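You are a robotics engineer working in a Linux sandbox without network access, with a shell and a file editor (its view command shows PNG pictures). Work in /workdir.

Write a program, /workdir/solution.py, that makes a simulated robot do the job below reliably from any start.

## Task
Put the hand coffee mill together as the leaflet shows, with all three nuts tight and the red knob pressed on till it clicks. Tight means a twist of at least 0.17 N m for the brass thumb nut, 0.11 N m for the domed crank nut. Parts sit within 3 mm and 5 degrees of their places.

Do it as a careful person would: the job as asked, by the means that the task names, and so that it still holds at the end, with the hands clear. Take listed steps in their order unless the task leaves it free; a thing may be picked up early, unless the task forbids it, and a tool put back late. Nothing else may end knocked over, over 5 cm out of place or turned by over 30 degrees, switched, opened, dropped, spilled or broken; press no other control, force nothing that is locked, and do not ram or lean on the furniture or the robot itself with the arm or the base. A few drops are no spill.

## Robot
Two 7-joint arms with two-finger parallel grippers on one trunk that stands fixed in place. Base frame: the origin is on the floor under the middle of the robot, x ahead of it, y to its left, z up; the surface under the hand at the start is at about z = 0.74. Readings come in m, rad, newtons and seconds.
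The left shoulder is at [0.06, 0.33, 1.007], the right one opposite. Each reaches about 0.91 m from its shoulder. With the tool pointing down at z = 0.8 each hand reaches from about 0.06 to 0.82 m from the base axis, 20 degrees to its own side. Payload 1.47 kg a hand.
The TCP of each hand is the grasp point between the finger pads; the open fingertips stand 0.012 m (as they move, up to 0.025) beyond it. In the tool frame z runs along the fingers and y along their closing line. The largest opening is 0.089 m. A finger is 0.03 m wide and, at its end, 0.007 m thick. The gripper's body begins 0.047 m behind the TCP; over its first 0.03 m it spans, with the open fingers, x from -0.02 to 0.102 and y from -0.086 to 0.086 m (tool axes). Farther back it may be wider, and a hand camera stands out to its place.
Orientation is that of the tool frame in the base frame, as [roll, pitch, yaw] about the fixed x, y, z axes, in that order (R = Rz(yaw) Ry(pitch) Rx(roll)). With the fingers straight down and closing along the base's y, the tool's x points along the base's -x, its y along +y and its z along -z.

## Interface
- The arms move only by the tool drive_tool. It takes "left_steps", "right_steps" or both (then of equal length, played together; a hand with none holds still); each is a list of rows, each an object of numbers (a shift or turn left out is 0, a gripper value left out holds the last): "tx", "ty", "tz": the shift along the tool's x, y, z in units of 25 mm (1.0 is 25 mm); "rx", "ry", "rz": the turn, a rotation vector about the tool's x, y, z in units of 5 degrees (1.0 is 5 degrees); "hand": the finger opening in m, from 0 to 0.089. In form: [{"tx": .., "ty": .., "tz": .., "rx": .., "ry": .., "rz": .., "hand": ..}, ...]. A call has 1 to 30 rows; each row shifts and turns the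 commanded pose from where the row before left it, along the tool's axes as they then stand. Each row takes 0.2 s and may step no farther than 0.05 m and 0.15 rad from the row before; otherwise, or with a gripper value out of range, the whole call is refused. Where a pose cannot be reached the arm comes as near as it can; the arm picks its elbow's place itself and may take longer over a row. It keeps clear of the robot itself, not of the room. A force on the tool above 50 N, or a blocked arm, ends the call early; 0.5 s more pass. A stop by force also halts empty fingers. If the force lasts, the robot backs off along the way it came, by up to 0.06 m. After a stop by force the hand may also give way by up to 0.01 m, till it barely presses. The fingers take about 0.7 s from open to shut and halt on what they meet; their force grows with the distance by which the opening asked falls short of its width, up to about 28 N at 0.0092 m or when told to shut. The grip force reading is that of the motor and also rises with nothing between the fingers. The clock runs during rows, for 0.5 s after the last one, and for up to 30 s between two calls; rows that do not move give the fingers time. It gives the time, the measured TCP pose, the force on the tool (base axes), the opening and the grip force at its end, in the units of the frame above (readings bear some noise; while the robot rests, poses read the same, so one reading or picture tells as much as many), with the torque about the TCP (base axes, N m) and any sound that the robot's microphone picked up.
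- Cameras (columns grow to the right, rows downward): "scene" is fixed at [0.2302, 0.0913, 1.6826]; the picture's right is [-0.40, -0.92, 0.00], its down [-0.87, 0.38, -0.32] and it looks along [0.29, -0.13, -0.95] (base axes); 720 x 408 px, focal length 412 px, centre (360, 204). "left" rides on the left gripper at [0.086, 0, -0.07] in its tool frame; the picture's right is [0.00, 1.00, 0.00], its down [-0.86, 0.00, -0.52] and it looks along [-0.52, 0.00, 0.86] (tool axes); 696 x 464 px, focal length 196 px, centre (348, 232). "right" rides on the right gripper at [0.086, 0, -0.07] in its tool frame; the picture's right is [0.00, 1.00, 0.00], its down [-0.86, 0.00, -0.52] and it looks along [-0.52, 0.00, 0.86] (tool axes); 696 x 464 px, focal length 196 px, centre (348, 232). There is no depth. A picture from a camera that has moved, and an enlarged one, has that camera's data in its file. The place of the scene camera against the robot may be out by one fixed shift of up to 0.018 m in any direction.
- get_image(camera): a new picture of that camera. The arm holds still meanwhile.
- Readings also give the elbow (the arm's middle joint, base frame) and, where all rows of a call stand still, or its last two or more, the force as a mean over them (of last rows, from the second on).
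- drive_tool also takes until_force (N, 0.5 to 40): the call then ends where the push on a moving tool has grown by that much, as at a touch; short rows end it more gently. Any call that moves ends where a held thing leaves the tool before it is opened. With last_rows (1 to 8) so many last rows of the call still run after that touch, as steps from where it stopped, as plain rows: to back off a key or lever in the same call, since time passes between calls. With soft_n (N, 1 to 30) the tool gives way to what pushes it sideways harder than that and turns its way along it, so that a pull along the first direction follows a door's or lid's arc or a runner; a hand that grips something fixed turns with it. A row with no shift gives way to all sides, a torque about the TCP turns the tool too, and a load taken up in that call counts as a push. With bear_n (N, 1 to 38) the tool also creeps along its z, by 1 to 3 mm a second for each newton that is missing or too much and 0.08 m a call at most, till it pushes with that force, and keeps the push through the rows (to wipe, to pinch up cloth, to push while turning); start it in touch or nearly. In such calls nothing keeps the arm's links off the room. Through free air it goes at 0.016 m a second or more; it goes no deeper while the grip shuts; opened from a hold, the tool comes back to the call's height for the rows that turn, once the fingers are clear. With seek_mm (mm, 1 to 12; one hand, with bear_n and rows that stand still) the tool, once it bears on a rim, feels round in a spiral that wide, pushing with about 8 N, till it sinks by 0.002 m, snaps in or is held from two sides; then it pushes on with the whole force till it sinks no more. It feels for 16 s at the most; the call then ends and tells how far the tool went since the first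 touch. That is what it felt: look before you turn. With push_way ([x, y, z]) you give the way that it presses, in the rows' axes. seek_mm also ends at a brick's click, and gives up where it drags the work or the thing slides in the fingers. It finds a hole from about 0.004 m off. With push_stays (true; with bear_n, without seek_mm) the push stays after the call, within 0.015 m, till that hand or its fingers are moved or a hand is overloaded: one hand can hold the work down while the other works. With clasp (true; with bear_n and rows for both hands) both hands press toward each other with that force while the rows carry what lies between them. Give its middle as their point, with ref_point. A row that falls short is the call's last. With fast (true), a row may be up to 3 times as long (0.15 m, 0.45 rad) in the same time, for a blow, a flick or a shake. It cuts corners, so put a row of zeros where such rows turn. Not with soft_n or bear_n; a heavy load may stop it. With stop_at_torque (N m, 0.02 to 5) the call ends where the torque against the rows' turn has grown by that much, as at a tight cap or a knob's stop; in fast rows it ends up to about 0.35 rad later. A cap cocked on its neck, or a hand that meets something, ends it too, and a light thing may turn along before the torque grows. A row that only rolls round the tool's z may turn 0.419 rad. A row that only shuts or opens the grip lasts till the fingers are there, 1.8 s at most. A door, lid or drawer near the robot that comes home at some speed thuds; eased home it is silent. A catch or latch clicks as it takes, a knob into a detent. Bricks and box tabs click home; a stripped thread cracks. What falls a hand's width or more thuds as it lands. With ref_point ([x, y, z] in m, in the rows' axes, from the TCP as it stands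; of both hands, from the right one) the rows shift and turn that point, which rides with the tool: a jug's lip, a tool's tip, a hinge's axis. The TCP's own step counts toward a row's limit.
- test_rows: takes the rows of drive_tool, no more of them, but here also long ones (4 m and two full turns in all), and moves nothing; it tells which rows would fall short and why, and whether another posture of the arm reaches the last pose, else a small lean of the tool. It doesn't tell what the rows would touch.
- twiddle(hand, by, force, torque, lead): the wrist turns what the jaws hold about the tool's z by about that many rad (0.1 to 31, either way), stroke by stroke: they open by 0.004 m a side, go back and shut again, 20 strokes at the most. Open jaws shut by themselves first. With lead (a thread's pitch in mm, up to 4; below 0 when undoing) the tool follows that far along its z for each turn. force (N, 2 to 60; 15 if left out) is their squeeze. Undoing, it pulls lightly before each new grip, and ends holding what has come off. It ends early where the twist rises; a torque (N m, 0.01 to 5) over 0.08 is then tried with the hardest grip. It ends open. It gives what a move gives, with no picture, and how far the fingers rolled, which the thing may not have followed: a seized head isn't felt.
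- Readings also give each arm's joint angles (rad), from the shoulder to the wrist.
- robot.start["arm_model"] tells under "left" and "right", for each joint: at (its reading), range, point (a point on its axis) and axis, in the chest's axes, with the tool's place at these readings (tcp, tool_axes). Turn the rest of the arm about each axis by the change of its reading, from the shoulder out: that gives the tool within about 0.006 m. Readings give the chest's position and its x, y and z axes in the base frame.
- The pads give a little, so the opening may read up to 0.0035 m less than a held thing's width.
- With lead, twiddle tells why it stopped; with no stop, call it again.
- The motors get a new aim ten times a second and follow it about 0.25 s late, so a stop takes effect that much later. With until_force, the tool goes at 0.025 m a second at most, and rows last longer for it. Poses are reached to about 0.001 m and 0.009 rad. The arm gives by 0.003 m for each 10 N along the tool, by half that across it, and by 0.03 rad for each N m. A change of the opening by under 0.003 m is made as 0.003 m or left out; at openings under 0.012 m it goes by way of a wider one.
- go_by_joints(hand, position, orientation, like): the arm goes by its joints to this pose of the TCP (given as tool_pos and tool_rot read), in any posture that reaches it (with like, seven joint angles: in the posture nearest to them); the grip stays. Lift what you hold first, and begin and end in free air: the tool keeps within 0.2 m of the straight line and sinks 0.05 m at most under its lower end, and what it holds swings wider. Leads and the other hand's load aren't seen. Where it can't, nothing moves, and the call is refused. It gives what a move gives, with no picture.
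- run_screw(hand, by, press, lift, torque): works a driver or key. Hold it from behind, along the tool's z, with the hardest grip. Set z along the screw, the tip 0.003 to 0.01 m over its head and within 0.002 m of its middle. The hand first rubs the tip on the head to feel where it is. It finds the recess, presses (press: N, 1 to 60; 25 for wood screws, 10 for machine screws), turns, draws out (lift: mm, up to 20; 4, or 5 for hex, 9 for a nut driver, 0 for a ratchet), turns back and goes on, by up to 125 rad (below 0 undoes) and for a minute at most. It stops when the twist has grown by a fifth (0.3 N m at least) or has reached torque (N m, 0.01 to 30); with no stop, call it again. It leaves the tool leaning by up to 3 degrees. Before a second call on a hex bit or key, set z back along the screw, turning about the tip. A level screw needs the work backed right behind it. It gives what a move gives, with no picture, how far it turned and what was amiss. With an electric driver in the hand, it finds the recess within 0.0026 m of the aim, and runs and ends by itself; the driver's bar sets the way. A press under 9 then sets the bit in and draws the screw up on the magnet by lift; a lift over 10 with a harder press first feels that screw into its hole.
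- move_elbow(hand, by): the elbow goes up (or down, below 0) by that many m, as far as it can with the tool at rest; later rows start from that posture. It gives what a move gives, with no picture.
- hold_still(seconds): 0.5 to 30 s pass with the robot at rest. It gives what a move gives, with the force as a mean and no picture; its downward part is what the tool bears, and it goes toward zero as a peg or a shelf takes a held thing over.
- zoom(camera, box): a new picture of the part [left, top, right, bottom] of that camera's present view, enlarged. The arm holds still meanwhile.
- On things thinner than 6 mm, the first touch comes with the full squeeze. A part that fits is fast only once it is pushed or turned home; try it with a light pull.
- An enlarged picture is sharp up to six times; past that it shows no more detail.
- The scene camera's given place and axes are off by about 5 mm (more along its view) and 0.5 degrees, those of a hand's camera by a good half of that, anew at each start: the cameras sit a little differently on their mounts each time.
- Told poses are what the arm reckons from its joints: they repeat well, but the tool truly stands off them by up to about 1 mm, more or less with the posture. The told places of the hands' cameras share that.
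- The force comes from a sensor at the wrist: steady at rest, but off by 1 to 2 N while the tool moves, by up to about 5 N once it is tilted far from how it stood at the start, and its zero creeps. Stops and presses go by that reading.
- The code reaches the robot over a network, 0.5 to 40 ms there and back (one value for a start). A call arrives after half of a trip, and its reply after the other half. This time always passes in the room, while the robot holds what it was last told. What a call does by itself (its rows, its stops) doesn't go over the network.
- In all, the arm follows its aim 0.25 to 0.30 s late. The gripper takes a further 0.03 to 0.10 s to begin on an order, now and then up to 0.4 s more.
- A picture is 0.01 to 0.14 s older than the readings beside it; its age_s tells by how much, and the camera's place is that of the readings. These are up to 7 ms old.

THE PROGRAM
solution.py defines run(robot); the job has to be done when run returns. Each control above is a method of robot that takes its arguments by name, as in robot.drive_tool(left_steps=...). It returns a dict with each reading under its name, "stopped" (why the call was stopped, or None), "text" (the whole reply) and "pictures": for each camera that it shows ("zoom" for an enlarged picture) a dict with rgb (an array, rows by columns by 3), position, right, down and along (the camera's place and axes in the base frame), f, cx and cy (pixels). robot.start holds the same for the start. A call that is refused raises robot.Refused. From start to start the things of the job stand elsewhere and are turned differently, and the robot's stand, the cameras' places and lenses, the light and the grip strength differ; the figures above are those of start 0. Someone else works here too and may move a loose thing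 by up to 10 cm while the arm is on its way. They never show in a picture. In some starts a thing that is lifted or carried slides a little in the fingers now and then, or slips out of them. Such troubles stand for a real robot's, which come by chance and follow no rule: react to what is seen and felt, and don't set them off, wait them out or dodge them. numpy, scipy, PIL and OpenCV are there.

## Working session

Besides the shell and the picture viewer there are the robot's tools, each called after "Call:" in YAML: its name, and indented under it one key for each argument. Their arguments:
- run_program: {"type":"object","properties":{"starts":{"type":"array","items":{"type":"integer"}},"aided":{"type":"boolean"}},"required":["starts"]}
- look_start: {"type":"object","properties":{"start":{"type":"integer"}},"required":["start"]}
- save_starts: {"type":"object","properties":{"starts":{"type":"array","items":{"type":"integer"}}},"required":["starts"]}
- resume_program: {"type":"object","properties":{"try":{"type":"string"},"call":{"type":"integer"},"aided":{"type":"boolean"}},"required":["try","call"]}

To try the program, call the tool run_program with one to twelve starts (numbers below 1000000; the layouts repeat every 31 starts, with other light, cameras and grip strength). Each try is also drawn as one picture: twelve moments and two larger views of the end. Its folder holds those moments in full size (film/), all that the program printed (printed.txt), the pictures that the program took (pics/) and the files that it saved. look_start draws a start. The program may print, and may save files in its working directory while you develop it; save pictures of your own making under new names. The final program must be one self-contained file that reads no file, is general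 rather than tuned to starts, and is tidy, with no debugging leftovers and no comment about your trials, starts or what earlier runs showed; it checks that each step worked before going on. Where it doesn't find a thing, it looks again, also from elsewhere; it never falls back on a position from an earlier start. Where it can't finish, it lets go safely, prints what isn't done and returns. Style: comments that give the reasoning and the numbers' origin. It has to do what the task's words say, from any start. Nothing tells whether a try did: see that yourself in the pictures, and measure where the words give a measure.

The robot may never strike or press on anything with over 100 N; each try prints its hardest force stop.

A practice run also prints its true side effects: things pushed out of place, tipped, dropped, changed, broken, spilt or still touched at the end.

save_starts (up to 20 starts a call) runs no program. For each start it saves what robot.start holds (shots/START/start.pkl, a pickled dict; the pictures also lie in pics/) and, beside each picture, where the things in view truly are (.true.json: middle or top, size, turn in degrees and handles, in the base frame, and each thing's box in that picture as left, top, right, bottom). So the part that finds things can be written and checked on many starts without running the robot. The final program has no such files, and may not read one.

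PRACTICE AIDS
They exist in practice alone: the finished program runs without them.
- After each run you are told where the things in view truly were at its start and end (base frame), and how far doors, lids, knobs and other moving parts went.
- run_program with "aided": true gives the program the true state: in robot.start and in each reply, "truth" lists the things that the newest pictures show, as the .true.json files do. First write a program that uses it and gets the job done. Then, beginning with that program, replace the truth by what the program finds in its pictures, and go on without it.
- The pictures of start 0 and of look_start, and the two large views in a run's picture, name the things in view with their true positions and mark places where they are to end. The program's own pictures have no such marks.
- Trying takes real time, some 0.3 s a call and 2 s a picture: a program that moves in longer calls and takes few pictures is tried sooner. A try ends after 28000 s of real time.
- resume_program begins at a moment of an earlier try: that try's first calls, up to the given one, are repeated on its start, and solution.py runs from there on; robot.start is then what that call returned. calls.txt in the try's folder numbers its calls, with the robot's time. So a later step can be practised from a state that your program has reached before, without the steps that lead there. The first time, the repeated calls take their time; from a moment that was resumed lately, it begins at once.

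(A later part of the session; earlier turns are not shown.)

```bash
cd /workdir; cat dev/p3_parts.py dev/p4_room.py
```

```text
# ---------------------------------------------------------------- the mill and its parts
# Each shape has its origin at the middle of its underside, standing as it is fitted. The mill's
# frame is on the bench under the middle of its pocket, x away from the robot.

PLATE, LID, HALF_BOX = 11.5, 85.0, 63.0      # top of the iron plate, top and half width of the box
POCKET_DEPTH, SPINDLE_FOOT = 12.0, 56.0
STUDS = np.array([[-49.4, 49.4, 0], [49.4, -49.4, 0]])
STUD_TOP, EAR, EAR_SPAN = 103.0, 6.5, 69.8
CRANK_LENGTH = 80.0


def stud(at):
    return Turned([(0, LID), (3, LID), (2.8, STUD_TOP - 2), (2.05, STUD_TOP), (0, STUD_TOP)], [3], [1], at)


def square(half, z, cut=4):
    a = half - cut
    return [((s * half, -a, z), (s * half, a, z)) for s in (1, -1)] + [((-a, s * half, z), (a, s * half, z)) for s in (1, -1)]


BOX = [Lines(*square(HALF_BOX, LID - 0.5)), Block((-63, -63, 0), (63, 63, 54)),
       Turned([(22.55, LID - 0.5), (22.55, LID - 12), (17.5, LID - 12), (17.5, 54), (60, 54), (60, LID - 0.5)], [0]),
       *map(stud, STUDS)]
RING = [Turned([(15.55, 0), (21.95, 0), (21.95, 23.4), (21.4, 24), (17.9, 24)], [0, 2, 4])]
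SPINDLE = [Turned([(0, 0), (14.2, 0), (14.2, 18), (7, 42), (6.05, 42), (6.05, 103), (5.4, 103), (5.4, 114), (3.8, 114),
                   (3.8, 125), (3, 128), (0, 128)], [2, 3, 5, 10], [2, 4, 8])]
REST = [Turned([(0, 0), (30, 0), (30, 12), (22, 12), (22, 26), (15, 26), (15, 12), (0, 12)], [2, 4, 5])]
HOPPER = [Turned([(23, 0), (29.85, 0), (29.85, 49.5), (26.35, 50)], [2, 3], [1]),
          Turned([(8.42, 40), (12.45, 40), (12.45, 49.7), (8.42, 49.7)], [2, 3]),
          Lines(*[((s * 32, t * 10.1, EAR), (s * 68, t * 10.1, EAR)) for s in (1, -1) for t in (1, -1)]),
          *[Turned([(4, 0), (10.1, 0), (10.1, EAR), (4, EAR)], [3], at=(s * EAR_SPAN, 0, 0)) for s in (1, -1)]]
THUMB_NUT = [Turned([(3.2, 0), (8, 0), (8, 8), (12.2, 8), (12.2, 18.2), (11.6, 19), (3.35, 19)], [3, 4, 6], [3])]
BUSH = [Turned([(6.35, 0), (8, 0), (8, 8.5), (12, 8.5), (12, 22), (11, 23), (6.35, 23)], [3, 4, 6], [3])]
COVER = [Turned([(12.6, 1.5), (13.5, 0), (29.85, 0), (29.85, 10), (29, 11), (13.5, 11), (12.6, 10)], [0, 3, 6], [2])]
COLLAR = [Turned([(6.25, 0), (15.55, 0), (15.55, 9.7), (7.3, 10), (6.25, 9.2)], [0, 1, 2, 3])]
DOMED_NUT = [Turned([(0, 0), (9, 0), (9, 5), (12.1, 5), (12.1, 17.5), (7.4, 23), (0, 23)], [3, 4, 5], [3])]
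KNOB = [Turned([(3, 0), (9, 0), (9, 17), (14, 22), (14, 33), (9, 38), (0, 38), (0, 16), (3, 16)],
               [1, 3, 4, 5], [1, 2, 3, 4])]
# The crank's origin is under its hexagonal hole; its x runs toward the knob's pin.
HEXAGON = [6.45 * heading(k * np.pi / 3) + 10 * UP for k in range(7)]
CRANK = [Turned([(5.6, 0), (12.45, 0), (12.45, 10), (5.6, 10)], [1, 2]),
         Turned([(0, 0), (9.55, 0), (9.55, 10), (3, 10), (3, 26), (2, 27), (0, 27)], [1, 2, 5], [3], (CRANK_LENGTH, 0, 0)),
         Block((9, -6, 3), (CRANK_LENGTH, 6, 10.3)),
         Lines(*[((13, s * 6, 10), (CRANK_LENGTH - 9, s * 6, 10)) for s in (1, -1)], *zip(HEXAGON, HEXAGON[1:]))]
# The drawer's origin is where tray and front meet; its x runs the way that it slides in.
TRAY, TRAY_HALF, TRAY_HIGH = 86.0, 27.5, 31.0
DRAWER = [Block((-8, -32.5, 0), (0, 32.5, 39)),
          Lines(*[((3, s * y, TRAY_HIGH), (TRAY - 3, s * y, TRAY_HIGH)) for s in (1, -1) for y in (TRAY_HALF, 24)],
                *[((x, -24, TRAY_HIGH), (x, 24, TRAY_HIGH)) for x in (TRAY, TRAY - 3.5)],
                *[((x, -31, 38.5), (x, 31, 38.5)) for x in (0, -8)],
                *[((-8, s * 32.5, 38.5), (0, s * 32.5, 38.5)) for s in (1, -1)])]


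# ---------------------------------------------------------------- room for the hands

class Solid:
    """Room to keep out of: a box between two corners, or the upright cylinder that fills it."""

    def __init__(self, low, high, rounded=False, frame=Pose([0, 0, 0])):
        self.half, self.pose = np.subtract(high, low) / 2, frame @ Pose(np.add(high, low) / 2)
        self.rounded = rounded

    def at(self, frame):
        return Solid(-self.half, self.half, self.rounded, frame @ self.pose)

    def distance(self, points):
        d = np.abs(self.pose.inward(points))
        if self.rounded:
            d = np.stack([np.hypot(d[..., 0], d[..., 1]), d[..., 2]], -1) - self.half[1:]
        else:
            d = d - self.half
        return np.linalg.norm(d.clip(0), axis=-1) + d.max(-1).clip(None, 0)

    def skin(self, spacing=10):
        """Points all over the surface."""
        ticks = [np.linspace(-h, h, int(2 * h / spacing) + 2) for h in self.half]
        points = np.stack(np.meshgrid(*ticks), -1).reshape(-1, 3)
        points = points[(np.abs(points) > self.half - 1e-6).any(1)]
        if self.rounded:
            points[:, :2] = unit(points[:, :2]) * np.abs(points[:, :2]).max(1, keepdims=True)
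        return self.pose.outward(points)


def post(radius, top, x=0.0, y=0.0):
    return Solid((x - radius, y - radius, 0), (x + radius, y + radius, top), rounded=True)


# The fittings of the workplace, in the mill's frame.
LEAFLETS = Pose([122, 0, 0], spin([0, deg(31), 0]))       # they lean back from a line behind the mill
FITTINGS = [*[Solid((0, a, 0), (170, b, 310), frame=LEAFLETS) for a, b in ((-800, -319), (-191, 226), (312, 760))],
            post(76, 24, -135, -360),                                                   # tower stand
            *[post(8, 235, x, y) for x, y in ((-77, -360), (-163, -311), (-163, -410))],    # and its rods
            post(36, 14, 17, -367), *[post(24, 14, x, y) for x, y in ((66, -367), (-7, -326), (-7, -408))],
            Solid((-400, -800, 0), (110, -450, 180)),                                   # its loose parts
            *[post(23, 13, x, 284) for x in (-171, -95, -19)], post(28, 10, 65, 279),   # valve handwheels, seal
            Solid((-230, 330, 0), (110, 760, 65))]                                      # valve manifold
MILL_HULL = [Solid((-94, -76, 0), (74, 76, PLATE)), Solid((-63, -63, 0), (63, 63, LID)),
             *[post(3, STUD_TOP, x, y) for x, y, _ in STUDS]]


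def hand_solids(width):
    """The hand with its camera, in the tool frame."""
    return [Solid(*block) for block in hand_blocks(width)] + [Solid((31, -25, -100), (103, 25, -47))]


def hand_points(width):
    """Points on the hand, and the margin that each needs: least at the tips, which are known best."""
    points = np.vstack([solid.skin() for solid in hand_solids(width)])
    return points, np.interp(points[:, 2], [-90, -47, 5], [8, 3, 0])


LINK = 58.0                        # radius of balls that enclose the arm's links


def link_points(arm, q):
    """Middles of such balls from the shoulder to the hand, for rows of joint angles."""
    p, R, joints, _ = arm.forward(q)
    chain = np.concatenate([joints[:, [1, 2, 3, 4, 6]], (p - 175 * R[:, :, 2])[:, None]], 1)
    share = np.linspace(0, 1, 7)[:, None]
    return (chain[:, :-1, None] * (1 - share) + chain[:, 1:, None] * share).reshape(len(q), -1, 3)


def clearance(arm, q, width, solids, load=None):
    """How far the arm, its hand and its load (points in the tool frame) stay from the solids.

    The bench counts only where it is touched, since the fingertips work just above it.
    """
    p, R, _, _ = arm.forward(q)
    points, margins = hand_points(width)
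    if load is not None:
        points, margins = np.vstack([points, load]), np.r_[margins, np.zeros(len(load))]
    hand, links = points @ R.transpose(0, 2, 1) + p[:, None], link_points(arm, q)
    low = np.minimum((hand[..., 2] - margins).min(1), links[..., 2].min(1) - LINK) - BENCH
    room = np.where(low < -0.5, low, 40.0)
    for solid in solids:
        room = np.minimum(room, solid.distance(links).min(1) - LINK)
        near = solid.distance(p - 50 * R[:, :, 2]) < 170
        if near.any():
            room[near] = np.minimum(room[near], (solid.distance(hand[near]) - margins).min(1))
    return room


def rate(arm, poses, width, solids, way):
    """The cost (infinite where it cannot be done) and the joint angles of working at each tool pose.

    The tool comes in a straight line from the pose shifted by `way`.
    """
    q, merit = arm.postures(poses)
    q_out, merit_out = arm.solve([pose + way for pose in poses], q, rounds=16)
    merit = np.minimum(merit, merit_out)
    room = np.where(merit > 0.03, 40.0, 0)
    for share in (0, 0.15, 0.4, 1):
        left = room > 1
        if left.any():
            room[left] = np.minimum(room[left], clearance(arm, (q + share * (q_out - q))[left], width, solids))
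    # Little room and a posture near a singular one both count against a pose.
    cost = 12 / room.clip(1, 25) + 0.1 / merit.clip(0.03, 0.09) + 0.15 * np.abs(q[:, 4]) + 0.1 * np.abs(q[:, 6])
    return np.where(room > 1, cost, np.inf), q_out


# ---------------------------------------------------------------- kinds of parts and how they are held

class Kind:
    """A kind of part: its shape, the room that it takes, and how the fingers may hold it.

    They close to `width` on the upright line through `spot`, and their tips reach down to the
    height `floor`, all in the part's frame. `bearings` are the directions that the tool may
    have there, and `folds` is the number of turned positions that look and serve alike.
    """

    def __init__(self, name, shape, tint, hull, width=0, floor=0, spot=(0, 0), bite=(-5, 5), bearings=(0,), folds=48):
        self.name, self.shape, self.tint, self.hull, self.width, self.floor = name, shape, tint, hull, width, floor
        self.spot, self.bite, self.bearings, self.folds = spot, bite, deg(bearings), folds
        self.skin = np.vstack([solid.skin() for solid in hull])
        low, high = self.skin.min(0), self.skin.max(0)
        self.middle = (low + high) / 2
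        self.radius = np.linalg.norm(self.skin - self.middle, axis=1).max()
        points = np.random.default_rng(0).uniform(low, high, (5000, 3))
        self.flesh = points[np.any([piece.holds(points) for piece in shape], 0)][:200]     # where its colour shows
        self.opening = width + 10

    def hold(self, bearing, lean):
        """The tool's pose in the part's frame. The line runs `bite` = (across, back) from the pad's tip."""
        R, tip = attitude(bearing, lean), tip_reach(self.width)
        p = np.array([*self.spot, 0]) - R @ [self.bite[0], 0, tip - self.bite[1]]
        p[2] = self.floor - min((R @ [x, 0, tip + 1])[2] for x in (-15.5, 15.5))
        return Pose(p, R)

    def alike(self, pose):
        """The poses that look the same. A lying part has only one that keeps the closing line level."""
        folds = self.folds if abs(pose.R[2, 2]) > 0.7 else 1
        return [pose @ Pose([0, 0, 0], yawed(2 * np.pi * k / folds)) for k in range(folds)]


# Tints are taken against the mill's wooden lid, which cancels the light's and the camera's cast.
WOOD, BRASS, RED, BLUE = (0, 0, 0), (-0.07, 0.6, 0), (0.72, -0.3, -0.1), (-0.7, -0.83, 0.1)
WHITE, STEEL, IRON, PALE_WOOD = (-0.32, -0.32, 0.9), (-0.31, -0.25, 0.35), (-0.31, -0.35, -0.3), (-0.12, -0.05, 0.5)

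# Floors: 1.5 clears the bench; ring and bush sink into their seats by 12 and 8.5; the spindle is
# held by its shaft, and the hopper above the studs that come up through its ears.
drawer = Kind("drawer", DRAWER, WOOD, [Solid((0, -28, 0), (TRAY, 28, TRAY_HIGH)), Solid((-8, -33, 0), (0, 33, 39)),
                                       Solid((-26, -8, 11), (-8, 8, 28))],
              65, 6, spot=(-4, 0), bite=(0, 12), bearings=(0, 180), folds=1)
ring = Kind("ring burr", RING, STEEL, [post(22, 24)], 44, 13.5)
spindle = Kind("spindle", SPINDLE, STEEL, [post(14, 42), post(6, 128)], 12, 58, bite=(3, 8))
hopper = Kind("hopper", HOPPER, BLUE, [post(29, 50), Solid((-81, -10, 0), (81, 10, EAR))],
              58, 27, bite=(0, 6), bearings=range(0, 180, 15), folds=2)
thumb_nut = Kind("thumb nut", THUMB_NUT, BRASS, [post(12.1, 19)], 24.2, 4)
bush = Kind("bush", BUSH, WHITE, [post(12, 23)], 24, 10)
cover = Kind("cover", COVER, WOOD, [post(30, 11)], 60, 1.5)
collar = Kind("collar", COLLAR, BRASS, [post(16, 10)], 31.6, 1.5)
crank = Kind("crank", CRANK, IRON, [post(12.4, 10), Solid((0, -6, 0), (CRANK_LENGTH, 6, 10)),
                                    post(9.6, 10, CRANK_LENGTH), post(3, 27, CRANK_LENGTH)],
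             24.8, 1.5, bearings=(-30, -15, 0, 15, 30, 150, 165, 180, 195, 210), folds=1)
domed_nut = Kind("domed nut", DOMED_NUT, BRASS, [post(12.1, 23)], 24.2, 3)
knob = Kind("knob", KNOB, RED, [post(14, 38)], 28, 12, bite=(0, 8))
rest = Kind("spindle's rest", REST, PALE_WOOD, [post(30, 12), post(22, 26)])


class Part:
    """A thing on the bench. If it is `lost`, its pose only tells where to begin looking for it."""

    def __init__(self, kind, pose, lost=False):
        self.kind, self.pose, self.lost, self.fitted = kind, pose, lost, False

    @property
    def middle(self):
        return self.pose.outward(self.kind.middle)

    @property
    def lying(self):
        return self.pose.tilt > 0.8

    def holds(self, lean):
        """Tool poses in the part's frame for taking it as it stands or lies."""
        if not self.lying:
            return [self.kind.hold(bearing, lean) for bearing in self.kind.bearings]
        x, y, _ = -np.sign(lean) * self.pose.R[2]                  # the fingers must point down
        tool = self.pose @ self.kind.hold(np.arctan2(y, x), lean)
        low = tool.outward([[x, 0, tip_reach(self.kind.width) + 1] for x in (-15.5, 15.5)])[:, 2].min()
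        return [self.pose.inverse() @ (tool + max(BENCH + 1.5 - low, 0) * UP)]

    def solids(self):
        return [] if self.lost else [solid.at(self.pose) for solid in self.kind.hull]
```

```bash
cd /workdir; cat dev/p5_find.py dev/p6_hands.py
```

```text
# ---------------------------------------------------------------- finding things on the bench

class Chart:
    """A picture taken from above, laid flat at any height, in which shapes are sought by their edges."""

    def __init__(self, view):
        self.view, self.fields = view, {}
        h, w = view.rgb.shape[:2]
        rays = np.c_[(np.array([[0, 0], [w, 0], [0, h], [w, h]]) - view.centre) / view.f, np.ones(4)] @ view.eye.R.T
        corners = view.eye.p + rays * (BENCH - view.eye.p[2]) / np.minimum(rays[:, 2:], -0.5)
        self.low, self.high = corners.min(0)[:2], corners.max(0)[:2]

    def field(self, z, pitch):
        """The edge field of the level plane at height z: columns along x, rows along y."""
        if (z, pitch) not in self.fields:
            view = self.view
            lens = np.array([[view.f, 0, view.centre[0]], [0, view.f, view.centre[1]], [0, 0, 1]])
            warp = lens @ view.eye.R.T @ np.array([[pitch, 0, 0], [0, pitch, 0], [*self.low, z] - view.eye.p]).T
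            flat = cv2.warpPerspective(view.log, warp, ((self.high - self.low) / pitch).astype(int),
                                       flags=cv2.INTER_LINEAR | cv2.WARP_INVERSE_MAP, borderMode=cv2.BORDER_REPLICATE)
            self.fields[z, pitch] = edge_field(flat, 0.7, 0.05)
        return self.fields[z, pitch]

    def matches(self, kind, stance, turns):
        """Scores and poses, best first, where the kind's edges match; `stance` is turned by up to `turns`."""
        points, tangents = visible_edges(kind.shape, stance.inward(stance.outward(kind.middle) + 400 * UP))
        stance = stance - stance.outward(kind.middle) * [1, 1, 0]
        points, tangents = stance.outward(points), tangents @ stance.R.T
        keep = np.flatnonzero(np.abs(tangents[:, 2]) < 0.7)
        keep = keep[::len(keep) // 80 + 1]
        points, slopes = points[keep], np.arctan2(tangents[keep, 1], tangents[keep, 0])
        pitch = 2.0 if kind.radius > 45 else 1.1
        radius = np.hypot(*points[:, :2].T).max() / pitch
        rim = int(radius) + 2
        w, h = ((self.high - self.low) / pitch).astype(int) - 2 * rim
        best, best_yaw = np.zeros((2, h, w), np.float32)
        for yaw in np.arange(-turns, turns + 1e-6, 1.6 / radius):       # the outermost edge moves by 1.6 cells a step
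            cells = np.round((points @ yawed(yaw).T)[:, :2] / pitch).astype(int) + rim
            score = np.zeros_like(best)
            for (i, j), z, angle in zip(cells, points[:, 2], 2 * (slopes + yaw) + np.pi):
                for channel, weight in zip(self.field(3 * round(z / 3), pitch), (np.cos(angle), np.sin(angle))):
                    cv2.scaleAdd(channel[j:j + h, i:i + w], weight / len(points), score, score)
            best_yaw[score > best] = yaw
            best = np.maximum(best, score)
        peaks = np.argwhere((best == cv2.dilate(best, np.ones((7, 7)))) & (best > 0.2))
        for j, i in sorted(peaks, key=lambda peak: -best[tuple(peak)]):
            yield best[j, i], Pose([*(self.low + (np.array([i, j]) + rim) * pitch), 0], yawed(best_yaw[j, i])) @ stance

    def sightings(self, kind, stance, free):
        """Score (0 to 1), kind and pose for the likeliest places of a kind, among those that `free` allows.

        A place counts by its edge match, by its colour, and by how much of the shape fits there.
        """
        turns = np.pi / kind.folds if kind.folds <= 2 else np.pi * (abs(stance.R[2, 2]) < 0.7)
        found = []
        for match, pose in self.matches(kind, stance, turns):
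            middle = pose.outward(kind.middle)
            colour = likeness(self.view, kind, pose) if free(middle) else 0
            if colour > 0.3:
                tries = [pose, pose.turned(np.pi * UP, middle)] if turns > 3 else [pose]     # the ends may be swapped
                pose, support = max((fit([self.view], kind.shape, pose, [3, 3, 0, 0, 0, 0.1 * (turns > 0)], first=2.5,
                                         pivot=kind.middle) for pose in tries), key=lambda result: result[1])
                found.append((colour * np.sqrt(match * support), kind, pose))
            if len(found) == 5 or found and match < 0.7 * found[0][0]:
                break
        return found


def likeness(view, kind, pose):
    """How well the colour at this pose suits the kind, from 0 to 1. Shadows make brightness a weak sign."""
    points = pose.outward(kind.flesh)
    seen = view.shows(points)
    if seen.mean() < 0.6:
        return 0.0
    return np.exp(-np.square((view.tint(points[seen]) - view.wood - kind.tint) / [0.25, 0.3, 1.1]).sum())


def stance_of(kind):
    """How a kind is laid out: the knob on its side, all else as it is fitted."""
    return Pose([0, 0, BENCH + 14], spin([0, -np.pi / 2, 0])) if kind is knob else Pose([0, 0, BENCH])


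def assign(sightings, kinds):
    """The poses of the wanted kinds (None where one is not seen), such that no place is used twice."""
    places, table = [], []
    for score, kind, pose in sightings:
        middle = pose.outward(kind.middle)[:2]
        k = next((k for k, place in enumerate(places) if np.linalg.norm(place - middle) < 15), len(places))
        if k == len(places):
            places.append(middle)
            table.append({})
        table[k][kind] = max(table[k].get(kind, (0, None)), (score, pose), key=lambda entry: entry[0])
    scores = np.array([[row.get(kind, (0,))[0] for row in table] for kind in kinds]).reshape(len(kinds), -1)
    poses = [None] * len(kinds)
    for i, k in zip(*linear_sum_assignment(-scores)):
        if scores[i, k] > 0.33:
            poses[i] = table[k][kinds[i]][1]
        log("found", kinds[i].name, table[k].get(kinds[i], (0, Pose([0, 0, 0])))[1].p, np.sort(scores[i])[::-1][:3], scores[i, k])  # DEV
    return poses


# ---------------------------------------------------------------- moving about and handling parts

HOVER = 60.0                       # the hand looks at a part from this far above its grip
LEANS = deg([30, 42, 18, 52, 6, 60])       # at 30 degrees the camera looks straight down
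# Against a lying part's own axis: it is taken from above, and the hand is level once the part stands.
LEANS_LYING = deg([80, 90, 70, 100, 110, -60, 130, -90, 144])
SURE = 0.3                         # share of a shape's edges that must show; bare bench gives half of that


def level_frame(tool):
    """Axes along the fingers' bearing, along their closing line, and up."""
    across = unit(tool.R[:, 1] * [1, 1, 0])
    return np.array([np.cross(across, UP), across, UP]).T


class Hands:
    """Both arms and what is known of the bench. One arm works while the other is parked or helps."""

    def __init__(self, robot):
        self.robot = robot
        self.arms = [Arm(robot, side, robot.start) for side in ("left", "right")]
        self.mill = self.room = None       # the mill's frame now, and as it was first seen
        self.parts, self.busy, self.helper = [], None, None

    def other(self, arm):
        return self.arms[arm is self.arms[0]]

    def solids(self, arm, *but):
        """All that is in this arm's way, the other arm included."""
        other = self.other(arm)
        if other is self.helper:
            solids = [solid.at(other.tool) for solid in hand_solids(other.width)]
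            solids += [Solid(p - LINK, p + LINK, rounded=True) for p in link_points(other, other.q[None])[0, 13::3]]
        else:
            solids = [Solid((-100, -150, 980), (440, 150, 1680), frame=Pose([0, 410 * other.sign, 0]))]
        return solids + self.things(*but)

    def things(self, *but):
        """All that stands on the bench."""
        if self.mill is None:
            return []
        solids = [solid.at(self.room) for solid in FITTINGS] + [solid.at(self.mill) for solid in MILL_HULL]
        return solids + [solid for part in self.parts if part not in but for solid in part.solids()]

    def park(self, arm):
        self.busy = arm
        self.travel(arm, Pose([310, 400 * arm.sign, 1070], attitude(0, deg(15))))
        self.busy = None

    def travel(self, arm, goal, near=None):
        """Swings the arm to the goal, by way of higher poses where the direct way is not free."""
        if self.busy not in (None, arm):
            self.park(self.busy)
        self.busy = arm
        q, merit = arm.solve([goal], [near]) if near is not None else (None, [0])
        if merit[0] == 0:
            q, merit = arm.postures([goal])
        if merit[0] == 0:
            raise Trouble(f"the {arm.side} arm cannot reach {goal.p.round()}")
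        solids = self.solids(arm, arm.load) + [Solid((0, -900, 0), (1200, 900, BENCH))]
        load = arm.held.outward(arm.load.kind.skin) if arm.load else None

        def retreats(pose, q):
            back = UP + 0.3 * unit((arm.points[0] - pose.p) * [1, 1, 0])
            poses = [pose + rise * back for rise in (50, 110, 180, 260)]
            angles, merits = arm.solve(poses, [q] * len(poses))
            return [(pose, q)] + [(a, b) for a, b, merit in zip(poses, angles, merits) if merit > 0]

        def free(a, b):
            path = np.linspace(a, b, int(np.abs(a - b).max() / 0.04) + 2)
            p = arm.forward(path)[0]
            # go_by_joints refuses ways that bulge by 200 mm or sag by 50.
            if np.linalg.norm(p - np.linspace(p[0], p[-1], len(p)), axis=1).max() > 190:
                return False
            room = clearance(arm, path, arm.width, solids, load)
            return p[:, 2].min() > p[[0, -1], 2].min() - 45 and room.min() > min(15, room[0] - 1, room[-1] - 1)

        out, home = retreats(arm.tool, arm.q), retreats(goal, q[0])
        middle = Pose([450, 150 * arm.sign, 1060], attitude(0, deg(30)))
        pairs = sorted(np.ndindex(len(out), len(home)), key=sum)
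        for detour in ([], [(middle, arm.postures([middle])[0][0])]):
            for i, j in pairs:
                way = [out[i]] * (i > 0) + detour + [home[j]] * (j > 0) + [home[0]]
                postures = [arm.q] + [angles for _, angles in way]
                if all(map(free, postures, postures[1:])):
                    try:
                        for pose, angles in way:
                            arm.swing(pose, angles)
                            if arm.stopped:
                                raise Trouble(f"the {arm.side} arm was stopped on its way: {arm.stopped}")
                        return
                    except self.robot.Refused as refusal:  # DEV
                        log("REFUSED", refusal)  # DEV
                    except self.robot.Refused:
                        continue
        raise Trouble(f"the {arm.side} arm has no free way to {goal.p.round()}")

    def best(self, poses, width, way, *but, arms=None, extra=0):
        """The arm, pose and joint angles that suit best among the poses; the arm at work is preferred."""
        options = []
        for arm in arms or self.arms:
            cost, q = rate(arm, poses, width, self.solids(arm, *but), way)
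            k = (cost + extra).argmin()
            options.append((cost[k] + 3 * (arm is not self.busy), arm, poses[k], q[k]))
        cost, *choice = min(options, key=lambda option: option[0])
        if np.isinf(cost):
            raise Trouble(f"no hand has room at {poses[0].p.round()}")
        return choice

    def plan(self, part, goals, way):
        """The best way to take the part to one of the goals: arm, hold, the part's pose, joint angles.

        None if no hold serves both for picking it up and for putting it there.
        """
        kind, starts, best, least = part.kind, part.kind.alike(part.pose), None, np.inf
        for rank, lean in enumerate(LEANS_LYING if part.lying else LEANS):
            holds = [hold for hold in part.holds(lean) if ((goals[0] @ hold).R @ CAMERA.p)[2] > 30]     # camera on top
            for arm in self.arms if holds else ():
                solids = self.solids(arm, part)
                up, q = rate(arm, [pose @ hold for hold in holds for pose in starts], kind.opening, solids, HOVER * UP)
                up, q = up.reshape(len(holds), -1), q.reshape(len(holds), -1, 7)
                for i in np.flatnonzero(np.isfinite(up).any(1)):
                    down = rate(arm, [goal @ holds[i] for goal in goals], kind.opening, solids, way)[0]
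                    cost = up[i].min() + down.min() + 0.7 * rank
                    if cost < least:
                        best, least = (arm, holds[i], starts[up[i].argmin()], q[i, up[i].argmin()]), cost
            if least < 7 + 3 * rank:
                break
        log("plan", kind.name, round(least, 1), best and (best[0].side, round(np.degrees(np.arccos(-best[1].R[2, 2]))), round(np.degrees((best[2] @ best[1]).yaw))))  # DEV
        return best

    def examine(self, arm, part, pose):
        """The part's pose by a close look round `pose`. It counts as lost if it is not there."""
        kind = part.kind
        view = arm.look(pose.outward(kind.middle), kind.radius + 15)
        widths = [9, 9, 0, 0, 0, 0.2 * (kind.folds <= 2 or pose.tilt > 1)]
        found, support = fit([view], kind.shape, pose, widths, search=10, pivot=kind.middle)
        log("look", kind.name, found.p, found.p - pose.p, round(np.degrees(wrap(found.yaw - pose.yaw)), 1), "sup %.2f colour %.2f" % (support, likeness(view, kind, found))); show("look", view, (kind.shape, found))  # DEV
        if support < SURE or likeness(view, kind, found) < 0.15:
            part.lost = True
            raise Trouble(f"the {kind.name} is not where it was")
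        twin = next((other for other in self.parts if other.kind is domed_nut), None)
        if kind is thumb_nut: log("as domed", fit([view], DOMED_NUT, found, widths, search=2)[1])  # DEV
        if kind is thumb_nut and fit([view], DOMED_NUT, found, widths, search=2)[1] > support + 0.05:
            part.pose, twin.pose = twin.pose, found       # from afar the two look alike
            raise Trouble("this is the domed nut, not a thumb nut")
        part.pose = found
        return found

    def pick(self, part, arm, hold, pose, q):
        """Looks at the part from close by, takes it and lifts it."""
        kind = part.kind
        self.travel(arm, pose @ hold + HOVER * UP, q)
        arm.grip(kind.opening)
        pose = self.examine(arm, part, pose)
        arm.move(pose @ hold + (HOVER - 10) * UP)
        arm.move(pose @ hold, step=5, until_force=6)
        part.lost = True                   # until the fingers have it
        if arm.stopped:
            raise Trouble(f"the fingers met something above the {kind.name}")
        if np.linalg.norm(self.examine(arm, part, pose).p - pose.p) > 4:
            raise Trouble(f"the {kind.name} has moved")
        arm.grip(0)
        if not -4.5 < arm.width - kind.width < 2:
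            arm.grip(kind.opening)
            raise Trouble(f"the fingers did not close on the {kind.name}")
        part.lost, arm.load, arm.held = False, part, arm.tool.inverse() @ pose
        arm.held.p[1] -= arm.held.outward(np.array([*kind.spot, kind.floor + 6]))[1]      # the fingers centre it
        arm.move(arm.aim + HOVER * UP, step=12)
        self.gauge(arm, arm.look((arm.tool @ arm.held).outward(kind.middle), kind.radius + 12))
        return arm

    def gauge(self, arm, view):
        """Measures how the load sits in the fingers; they leave it free to slide and to pivot."""
        kind, guess, frame = arm.load.kind, arm.tool @ arm.held, level_frame(arm.tool)
        pivot = (*kind.spot, kind.floor + 6)
        pose, support = fit([view], kind.shape, guess, [2, 0.4, 1, 0.005, 0.03, 0.04 * (kind.folds <= 2)], frame=frame, pivot=pivot)
        log("gauge", kind.name, (pose.p - guess.p) @ frame, spin_of(pose.R @ guess.R.T) @ frame * 1000, "sup %.2f" % support); show("held", view, (kind.shape, pose))  # DEV
        if support < SURE:
            raise Trouble(f"the {kind.name} sits badly in the fingers")
        arm.held = arm.tool.inverse() @ pose

    def choose(self, arm, goals, way):
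        """The goal that suits best for the load as it is held, and the joint angles before it."""
        _, tool, q = self.best([goal @ arm.held.inverse() for goal in goals], arm.load.kind.opening, way, arm.load, arms=[arm])
        return tool @ arm.held, q

    def insert(self, arm, goal, out, slack=2.0):
        """Feels the load into the goal, against the direction `out`, till it is within `slack` of it.

        Where it catches on a rim, it is lifted off and tried a little to each side. Pushes stay
        light, since the mill slides on the bench at about 5 N.
        """
        tool, across = goal @ arm.held.inverse(), np.linalg.svd(out[None])[2][1:]
        sides = [r * heading(a)[:2] @ across for r, n in ((0, 2), (0.8, 6), (1.7, 8)) for a in np.arange(n) * 2 * np.pi / n]
        least, k = np.inf, 0
        while k < len(sides):
            beside = tool + sides[k]
            if k:
                arm.move(beside + ((arm.aim.p - tool.p) @ out + 1.5) * out)
            arm.move(beside - 4 * out, step=2, until_force=5 if k else 3)
            short = (arm.tool.p - tool.p) @ out
            log("insert", arm.load.kind.name, k, sides[k], "short %.1f" % short, arm.force - arm.idle_force)  # DEV
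            if short < slack:
                return
            if short < least - 3:          # it has got further: feel on round this place
                tool, least, k = beside, short, 0
            k += 1
        raise Trouble(f"the {arm.load.kind.name} does not go in")

    def release(self, arm, away):
        part, arm.load = arm.load, None
        part.pose = arm.tool @ arm.held
        arm.grip(part.kind.opening)
        arm.move(arm.aim + away, step=15)

    def stroke(self, part, seat):
        """The arm, hold, tool bearings (in turning order) and first joint angles for turning a nut."""
        kind, bearings, best, most = part.kind, deg(np.arange(160, -161, -8)), None, -np.inf
        for arm in [self.other(self.helper)] if self.helper else self.arms:
            for lean in deg([30, 20, 40, 50, 60]):
                hold = kind.hold(0, lean)
                cost, q = rate(arm, [Pose(seat, yawed(b)) @ hold for b in bearings], kind.opening,
                               self.solids(arm, part), 25 * UP)
                for first in range(len(bearings) - 3):
                    last = first
                    # A stroke ends where the posture would jump, and at 15 rows.
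                    while last + 1 < len(bearings) and last < first + 15 and np.abs(q[last + 1] - q[last]).max() < 0.4:
                        last += 1
                        worst = cost[first:last + 1].max()
                        worth = np.sqrt(last - first) * 3 - worst + (arm is self.busy) - abs(lean - deg(30)) * 3
                        if last - first >= 3 and worth > most:
                            best, most = (arm, hold, bearings[first:last + 1], q[first]), worth
        if best is None:
            raise Trouble(f"no arm has room to turn the {kind.name}")
        log("stroke", best[0].side, np.degrees(np.arccos(-best[1].R[2, 2])).round(), np.degrees(best[2][[0, -1]]), round(most, 1))  # DEV
        return best
```

```bash
cd /workdir; cat dev/p7_bench.py
```

```text
# ---------------------------------------------------------------- keeping track of the bench

SMALL_PARTS = [drawer, ring, hopper, thumb_nut, thumb_nut, bush, cover, collar, crank, domed_nut, knob]
WIDE = [174, 40, 522, 302]         # the part of a hand's picture that looks down and is not hidden by the hand
ALL_ROUND = deg(np.arange(0, 360, 45))
DRAWER_WAY = Solid((-195, -58, 10), (-HALF_BOX, 58, 60))      # room for drawer and fingers before the slot


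class Bench(Hands):
    """Finds the mill and the parts, and fetches parts from among the others."""

    def vantage(self, eye, arm=None):
        """Brings a camera to `eye`, looking straight down. Gives its arm, or None if none gets there."""
        bearings = deg([0, -15, 15, -30, 30, -50, 50])
        poses = [Pose(eye - R @ CAMERA.p, R) for R in (attitude(b, deg(30)) for b in bearings)]
        try:
            arm, pose, q = self.best(poses, WIDE_OPEN, 0 * UP, arms=arm and [arm], extra=np.abs(bearings))
        except Trouble:
            return None
        self.travel(arm, pose, q)
        return arm

    def calibrate(self, arm):
        """Finds how the arm's camera sits, first by its own fingers and then by parallax on the mill."""
        best = 0
        for x, y in ((430, 60), (400, -20), (460, 140)):      # other places give other backgrounds
            self.travel(arm, Pose([x, y * arm.sign, 1000], attitude(0, deg(35))))
            views = []
            for width in (16, WIDE_OPEN):
                arm.grip(width)
                views.append(arm.picture([203, 230, 493, 423]))
            camera, support = camera_from_fingers(views)
            log("camera", arm.side, camera.p, spin_of(CAMERA.R.T @ camera.R) * 1000, "sup %.2f" % support)  # DEV
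            if support > best:
                arm.camera, best = camera, support
            if best > 0.55:
                break
        if self.mill is None:
            self.find_mill(arm)
        lid = np.mgrid[-55:56:6, -55:56:6, LID:LID + 1].reshape(3, -1).T
        tools, sights, tints = [], [], []
        for x, y, z in ((-90, -70, 300), (-50, 40, 165), (0, -40, 165), (0, 70, 300)):
            if self.vantage(self.mill.outward([x, y * arm.sign, LID + z]), arm):
                view = arm.look(self.mill.outward(LID * UP), 70)
                pose, support = fit([view], BOX, self.mill, [5, 5, 5, 0, 0, 0.03], search=9, pivot=LID * UP, first=2.5)
                log("parallax", pose.p, "sup %.2f" % support); show("par", view, (BOX, pose))  # DEV
                if support > SURE:
                    tools.append(view.tool)
                    sights.append(view.eye.inward(pose.outward(LID * UP)))
                    tints.append(view.tint(pose.outward(lid[np.hypot(lid[:, 0], lid[:, 1]) > 28])))
        if len(sights) < 3:
            self.mill = None
            raise Trouble("the mill was not seen well enough")
        arm.camera, error = camera_from_parallax(arm.camera, tools, sights)
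        arm.wood = tints[0]
        log("camera", arm.camera.p, spin_of(CAMERA.R.T @ arm.camera.R) * 1000, "error %.2f" % error)  # DEV
        place = np.mean([(tool @ arm.camera).outward(sight) for tool, sight in zip(tools, sights)], 0)
        self.mill = Pose([*place[:2], BENCH], self.mill.R)

    def stack(self):
        """The shape of the mill as far as it is put together, without what is hidden or free to turn."""
        fitted = [part for part in self.parts if part.fitted]
        left_out = (ring, crank, knob) if any(part.kind is hopper for part in fitted) else ()
        return BOX + [Moved(piece, self.mill.inverse() @ part.pose)
                      for part in fitted if part.kind not in left_out for piece in part.kind.shape]

    def move_mill(self, pose):
        for part in self.parts:
            if part.fitted:
                part.pose = pose @ self.mill.inverse() @ part.pose
        self.mill = pose

    def find_mill(self, arm):
        """Looks for the mill from high above, across the bench."""
        kind = Kind("mill", self.stack(), WOOD, MILL_HULL)
        for x, y in ((560, -35), (560, -200), (560, 130), (400, -35), (680, -35)):
            if self.vantage([x, y, BENCH + 410], arm):
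                view = arm.picture(WIDE)
                show("wide", view)  # DEV
                # The drawer's slot faces the robot, and the box looks alike from all four sides.
                for _, (match, pose) in zip(range(3), Chart(view).matches(kind, Pose([0, 0, BENCH]), deg(35))):
                    close = arm.look(pose.outward(LID * UP), 80)
                    pose, support = fit([close], kind.shape, pose, [5, 5, 0, 0, 0, 0.05], search=6, first=2.5)
                    log("mill?", pose.p, round(np.degrees(pose.yaw), 1), "match %.2f sup %.2f" % (match, support)); show("mill", close, (kind.shape, pose))  # DEV
                    if support > SURE + 0.05:
                        self.room = self.room or pose
                        return self.move_mill(pose)
        raise Trouble("the mill is not to be seen")

    def locate(self, view):
        """Measures the mill anew, as it slides a little whenever it is worked on."""
        pose, support = fit([view], self.stack(), self.mill, [3, 3, 0, 0, 0, 0.02], search=6)
        log("mill", pose.p, pose.p - self.mill.p, round(np.degrees(pose.yaw), 1), "sup %.2f" % support); show("mill", view, (self.stack(), pose))  # DEV
        if support < SURE:
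            raise Trouble("the mill is not where it was")
        self.move_mill(pose)

    def open_bench(self, *but):
        """A test of whether a place is on this job's part of the bench and is not taken by a known thing."""
        solids = self.things(*but)

        def free(point):
            x, y, _ = self.room.inward(point)
            foot = np.array([*point[:2], BENCH + 5])
            return -480 < x < 260 and abs(y) < 440 and min(solid.distance(foot) for solid in solids) > 6
        return free

    def survey(self):
        """Calibrates each arm and lets it look over its side of the bench."""
        self.busy, self.parts, sightings = self.busy or self.arms[0], [], []
        kinds = SMALL_PARTS + [rest]
        for arm in self.arms[::-1]:
            self.calibrate(arm)
            for x, y in ((-30, 220), (-290, 130)):
                if self.vantage(self.mill.outward([x, y * arm.sign, 340]), arm):
                    chart = Chart(arm.picture(WIDE))
                    show("survey", chart.view)  # DEV
                    for kind in dict.fromkeys(kinds):
                        sightings += chart.sightings(kind, stance_of(kind), self.open_bench())
        self.parts = [Part(kind, pose or self.mill, lost=not pose) for kind, pose in zip(kinds, assign(sightings, kinds))]
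        # The spindle shows little from above; it stands in its rest, whose base is 12 mm thick.
        stand = self.parts[-1]
        self.parts.append(Part(spindle, stand.pose + 12 * UP, stand.lost))
        for part in self.parts:
            if part.lost and part.kind is not rest:
                self.search(part)

    def search(self, part):
        """Looks for a lost part, first where it was last and then all over the bench."""
        kind = part.kind
        stand = next(other for other in self.parts if other.kind is rest)
        places = [self.room.outward([x, y, 0]) for x in (-300, -130, 40) for y in (-230, 0, 230)]
        places.sort(key=lambda place: np.linalg.norm(place - part.middle))
        for place in [part.middle] + places:
            arm = self.vantage([min(place[0], self.room.p[0] + 40), place[1], BENCH + 330])
            if arm is None:
                continue
            arm.grip(WIDE_OPEN)
            chart, free = Chart(arm.picture(WIDE)), self.open_bench(*[stand] * (kind is spindle))
            show("search", chart.view)  # DEV
            sightings = chart.sightings(kind, stance_of(kind), free)
            if kind is spindle:
                sightings += [(score, rest, pose + 12 * UP) for score, _, pose in chart.sightings(rest, stance_of(rest), free)]
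            for score, seen, pose in sorted(sightings, key=lambda sighting: -sighting[0])[:4]:
                view = arm.look(pose.outward(kind.middle), kind.radius + 15)
                pose, support = fit([view], kind.shape, pose, [4, 4, 0, 0, 0, 0.1 * (kind.folds <= 2 or pose.tilt > 1)],
                                    search=4, pivot=kind.middle)
                log("search", kind.name, pose.p, "score %.2f sup %.2f colour %.2f" % (score, support, likeness(view, kind, pose))); show("cand", view, (kind.shape, pose))  # DEV
                if support > SURE + 0.1 and likeness(view, kind, pose) > 0.3:
                    part.pose, part.lost = pose, False
                    if seen is rest:
                        stand.pose, stand.lost = pose - 12 * UP, False
                    return
        raise Trouble(f"the {kind.name} is not to be seen")

    def spots(self, part, yaws):
        """Poses on clear places of the bench, with the part at one of these yaws."""
        kind, stance = part.kind, Pose([0, 0, 0], yawed(-part.pose.yaw) @ part.pose.R)
        stance = stance - [*stance.outward(kind.middle)[:2], stance.outward(kind.skin)[:, 2].min() - BENCH]
        grid = self.room.outward(np.mgrid[-380:-119:15, -240:241:15, 12:13].reshape(3, -1).T)
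        room = np.min([solid.distance(grid) for solid in self.things(part) + [DRAWER_WAY.at(self.mill)]], 0)
        room -= np.linalg.norm(stance.outward(kind.skin)[:, :2], axis=1).max()
        worth, poses = np.minimum(room, 55) - 0.03 * np.linalg.norm(grid - [450, 0, BENCH], axis=1), []
        for _ in range(3):
            k = worth.argmax()
            if room[k] > 12:
                poses += [Pose([*grid[k, :2], 0], yawed(yaw)) @ stance for yaw in yaws]
            worth[np.linalg.norm(grid - grid[k], axis=1) < 80] = -np.inf
        return poses

    def set_down(self, arm, goals):
        goal, q = self.choose(arm, goals, HOVER * UP)
        tool = goal @ arm.held.inverse()
        self.travel(arm, tool + HOVER * UP, q)
        arm.move(tool + 10 * UP, step=5, until_force=5)
        if not arm.stopped:
            arm.move(tool - 15 * UP, step=2, until_force=3)
        part = arm.load
        self.release(arm, HOVER * UP)
        part.pose = goal

    def set_aside(self, part, yaws=ALL_ROUND):
        """Moves the part to a clear place, if the fingers can get at it."""
        goals = self.spots(part, yaws)
        plan = goals and self.plan(part, goals, HOVER * UP)
        if plan:
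            self.set_down(self.pick(part, *plan), goals)
        return bool(plan)

    def loose(self):
        return [part for part in self.parts if part.kind is not rest and not part.fitted and not part.lost]

    def fetch(self, part, goals, way):
        """Picks the part up so that it can go to one of the goals, and gives the arm that has it.

        If no hold serves, the part is first moved and turned; if it is hemmed in, a neighbour is moved.
        """
        for _ in range(4):
            if part.lost:
                self.search(part)
            plan = self.plan(part, goals, way)
            if plan:
                return self.pick(part, *plan)
            if self.set_aside(part, ALL_ROUND if part.kind.folds > 2 else goals[0].yaw + deg([0, -45, 45])):
                continue
            near = sorted((other for other in self.loose() if other is not part),
                          key=lambda other: np.linalg.norm(other.middle - part.middle))
            if not any(map(self.set_aside, near[:3])):
                break
        raise Trouble(f"the fingers cannot get at the {part.kind.name}")
```

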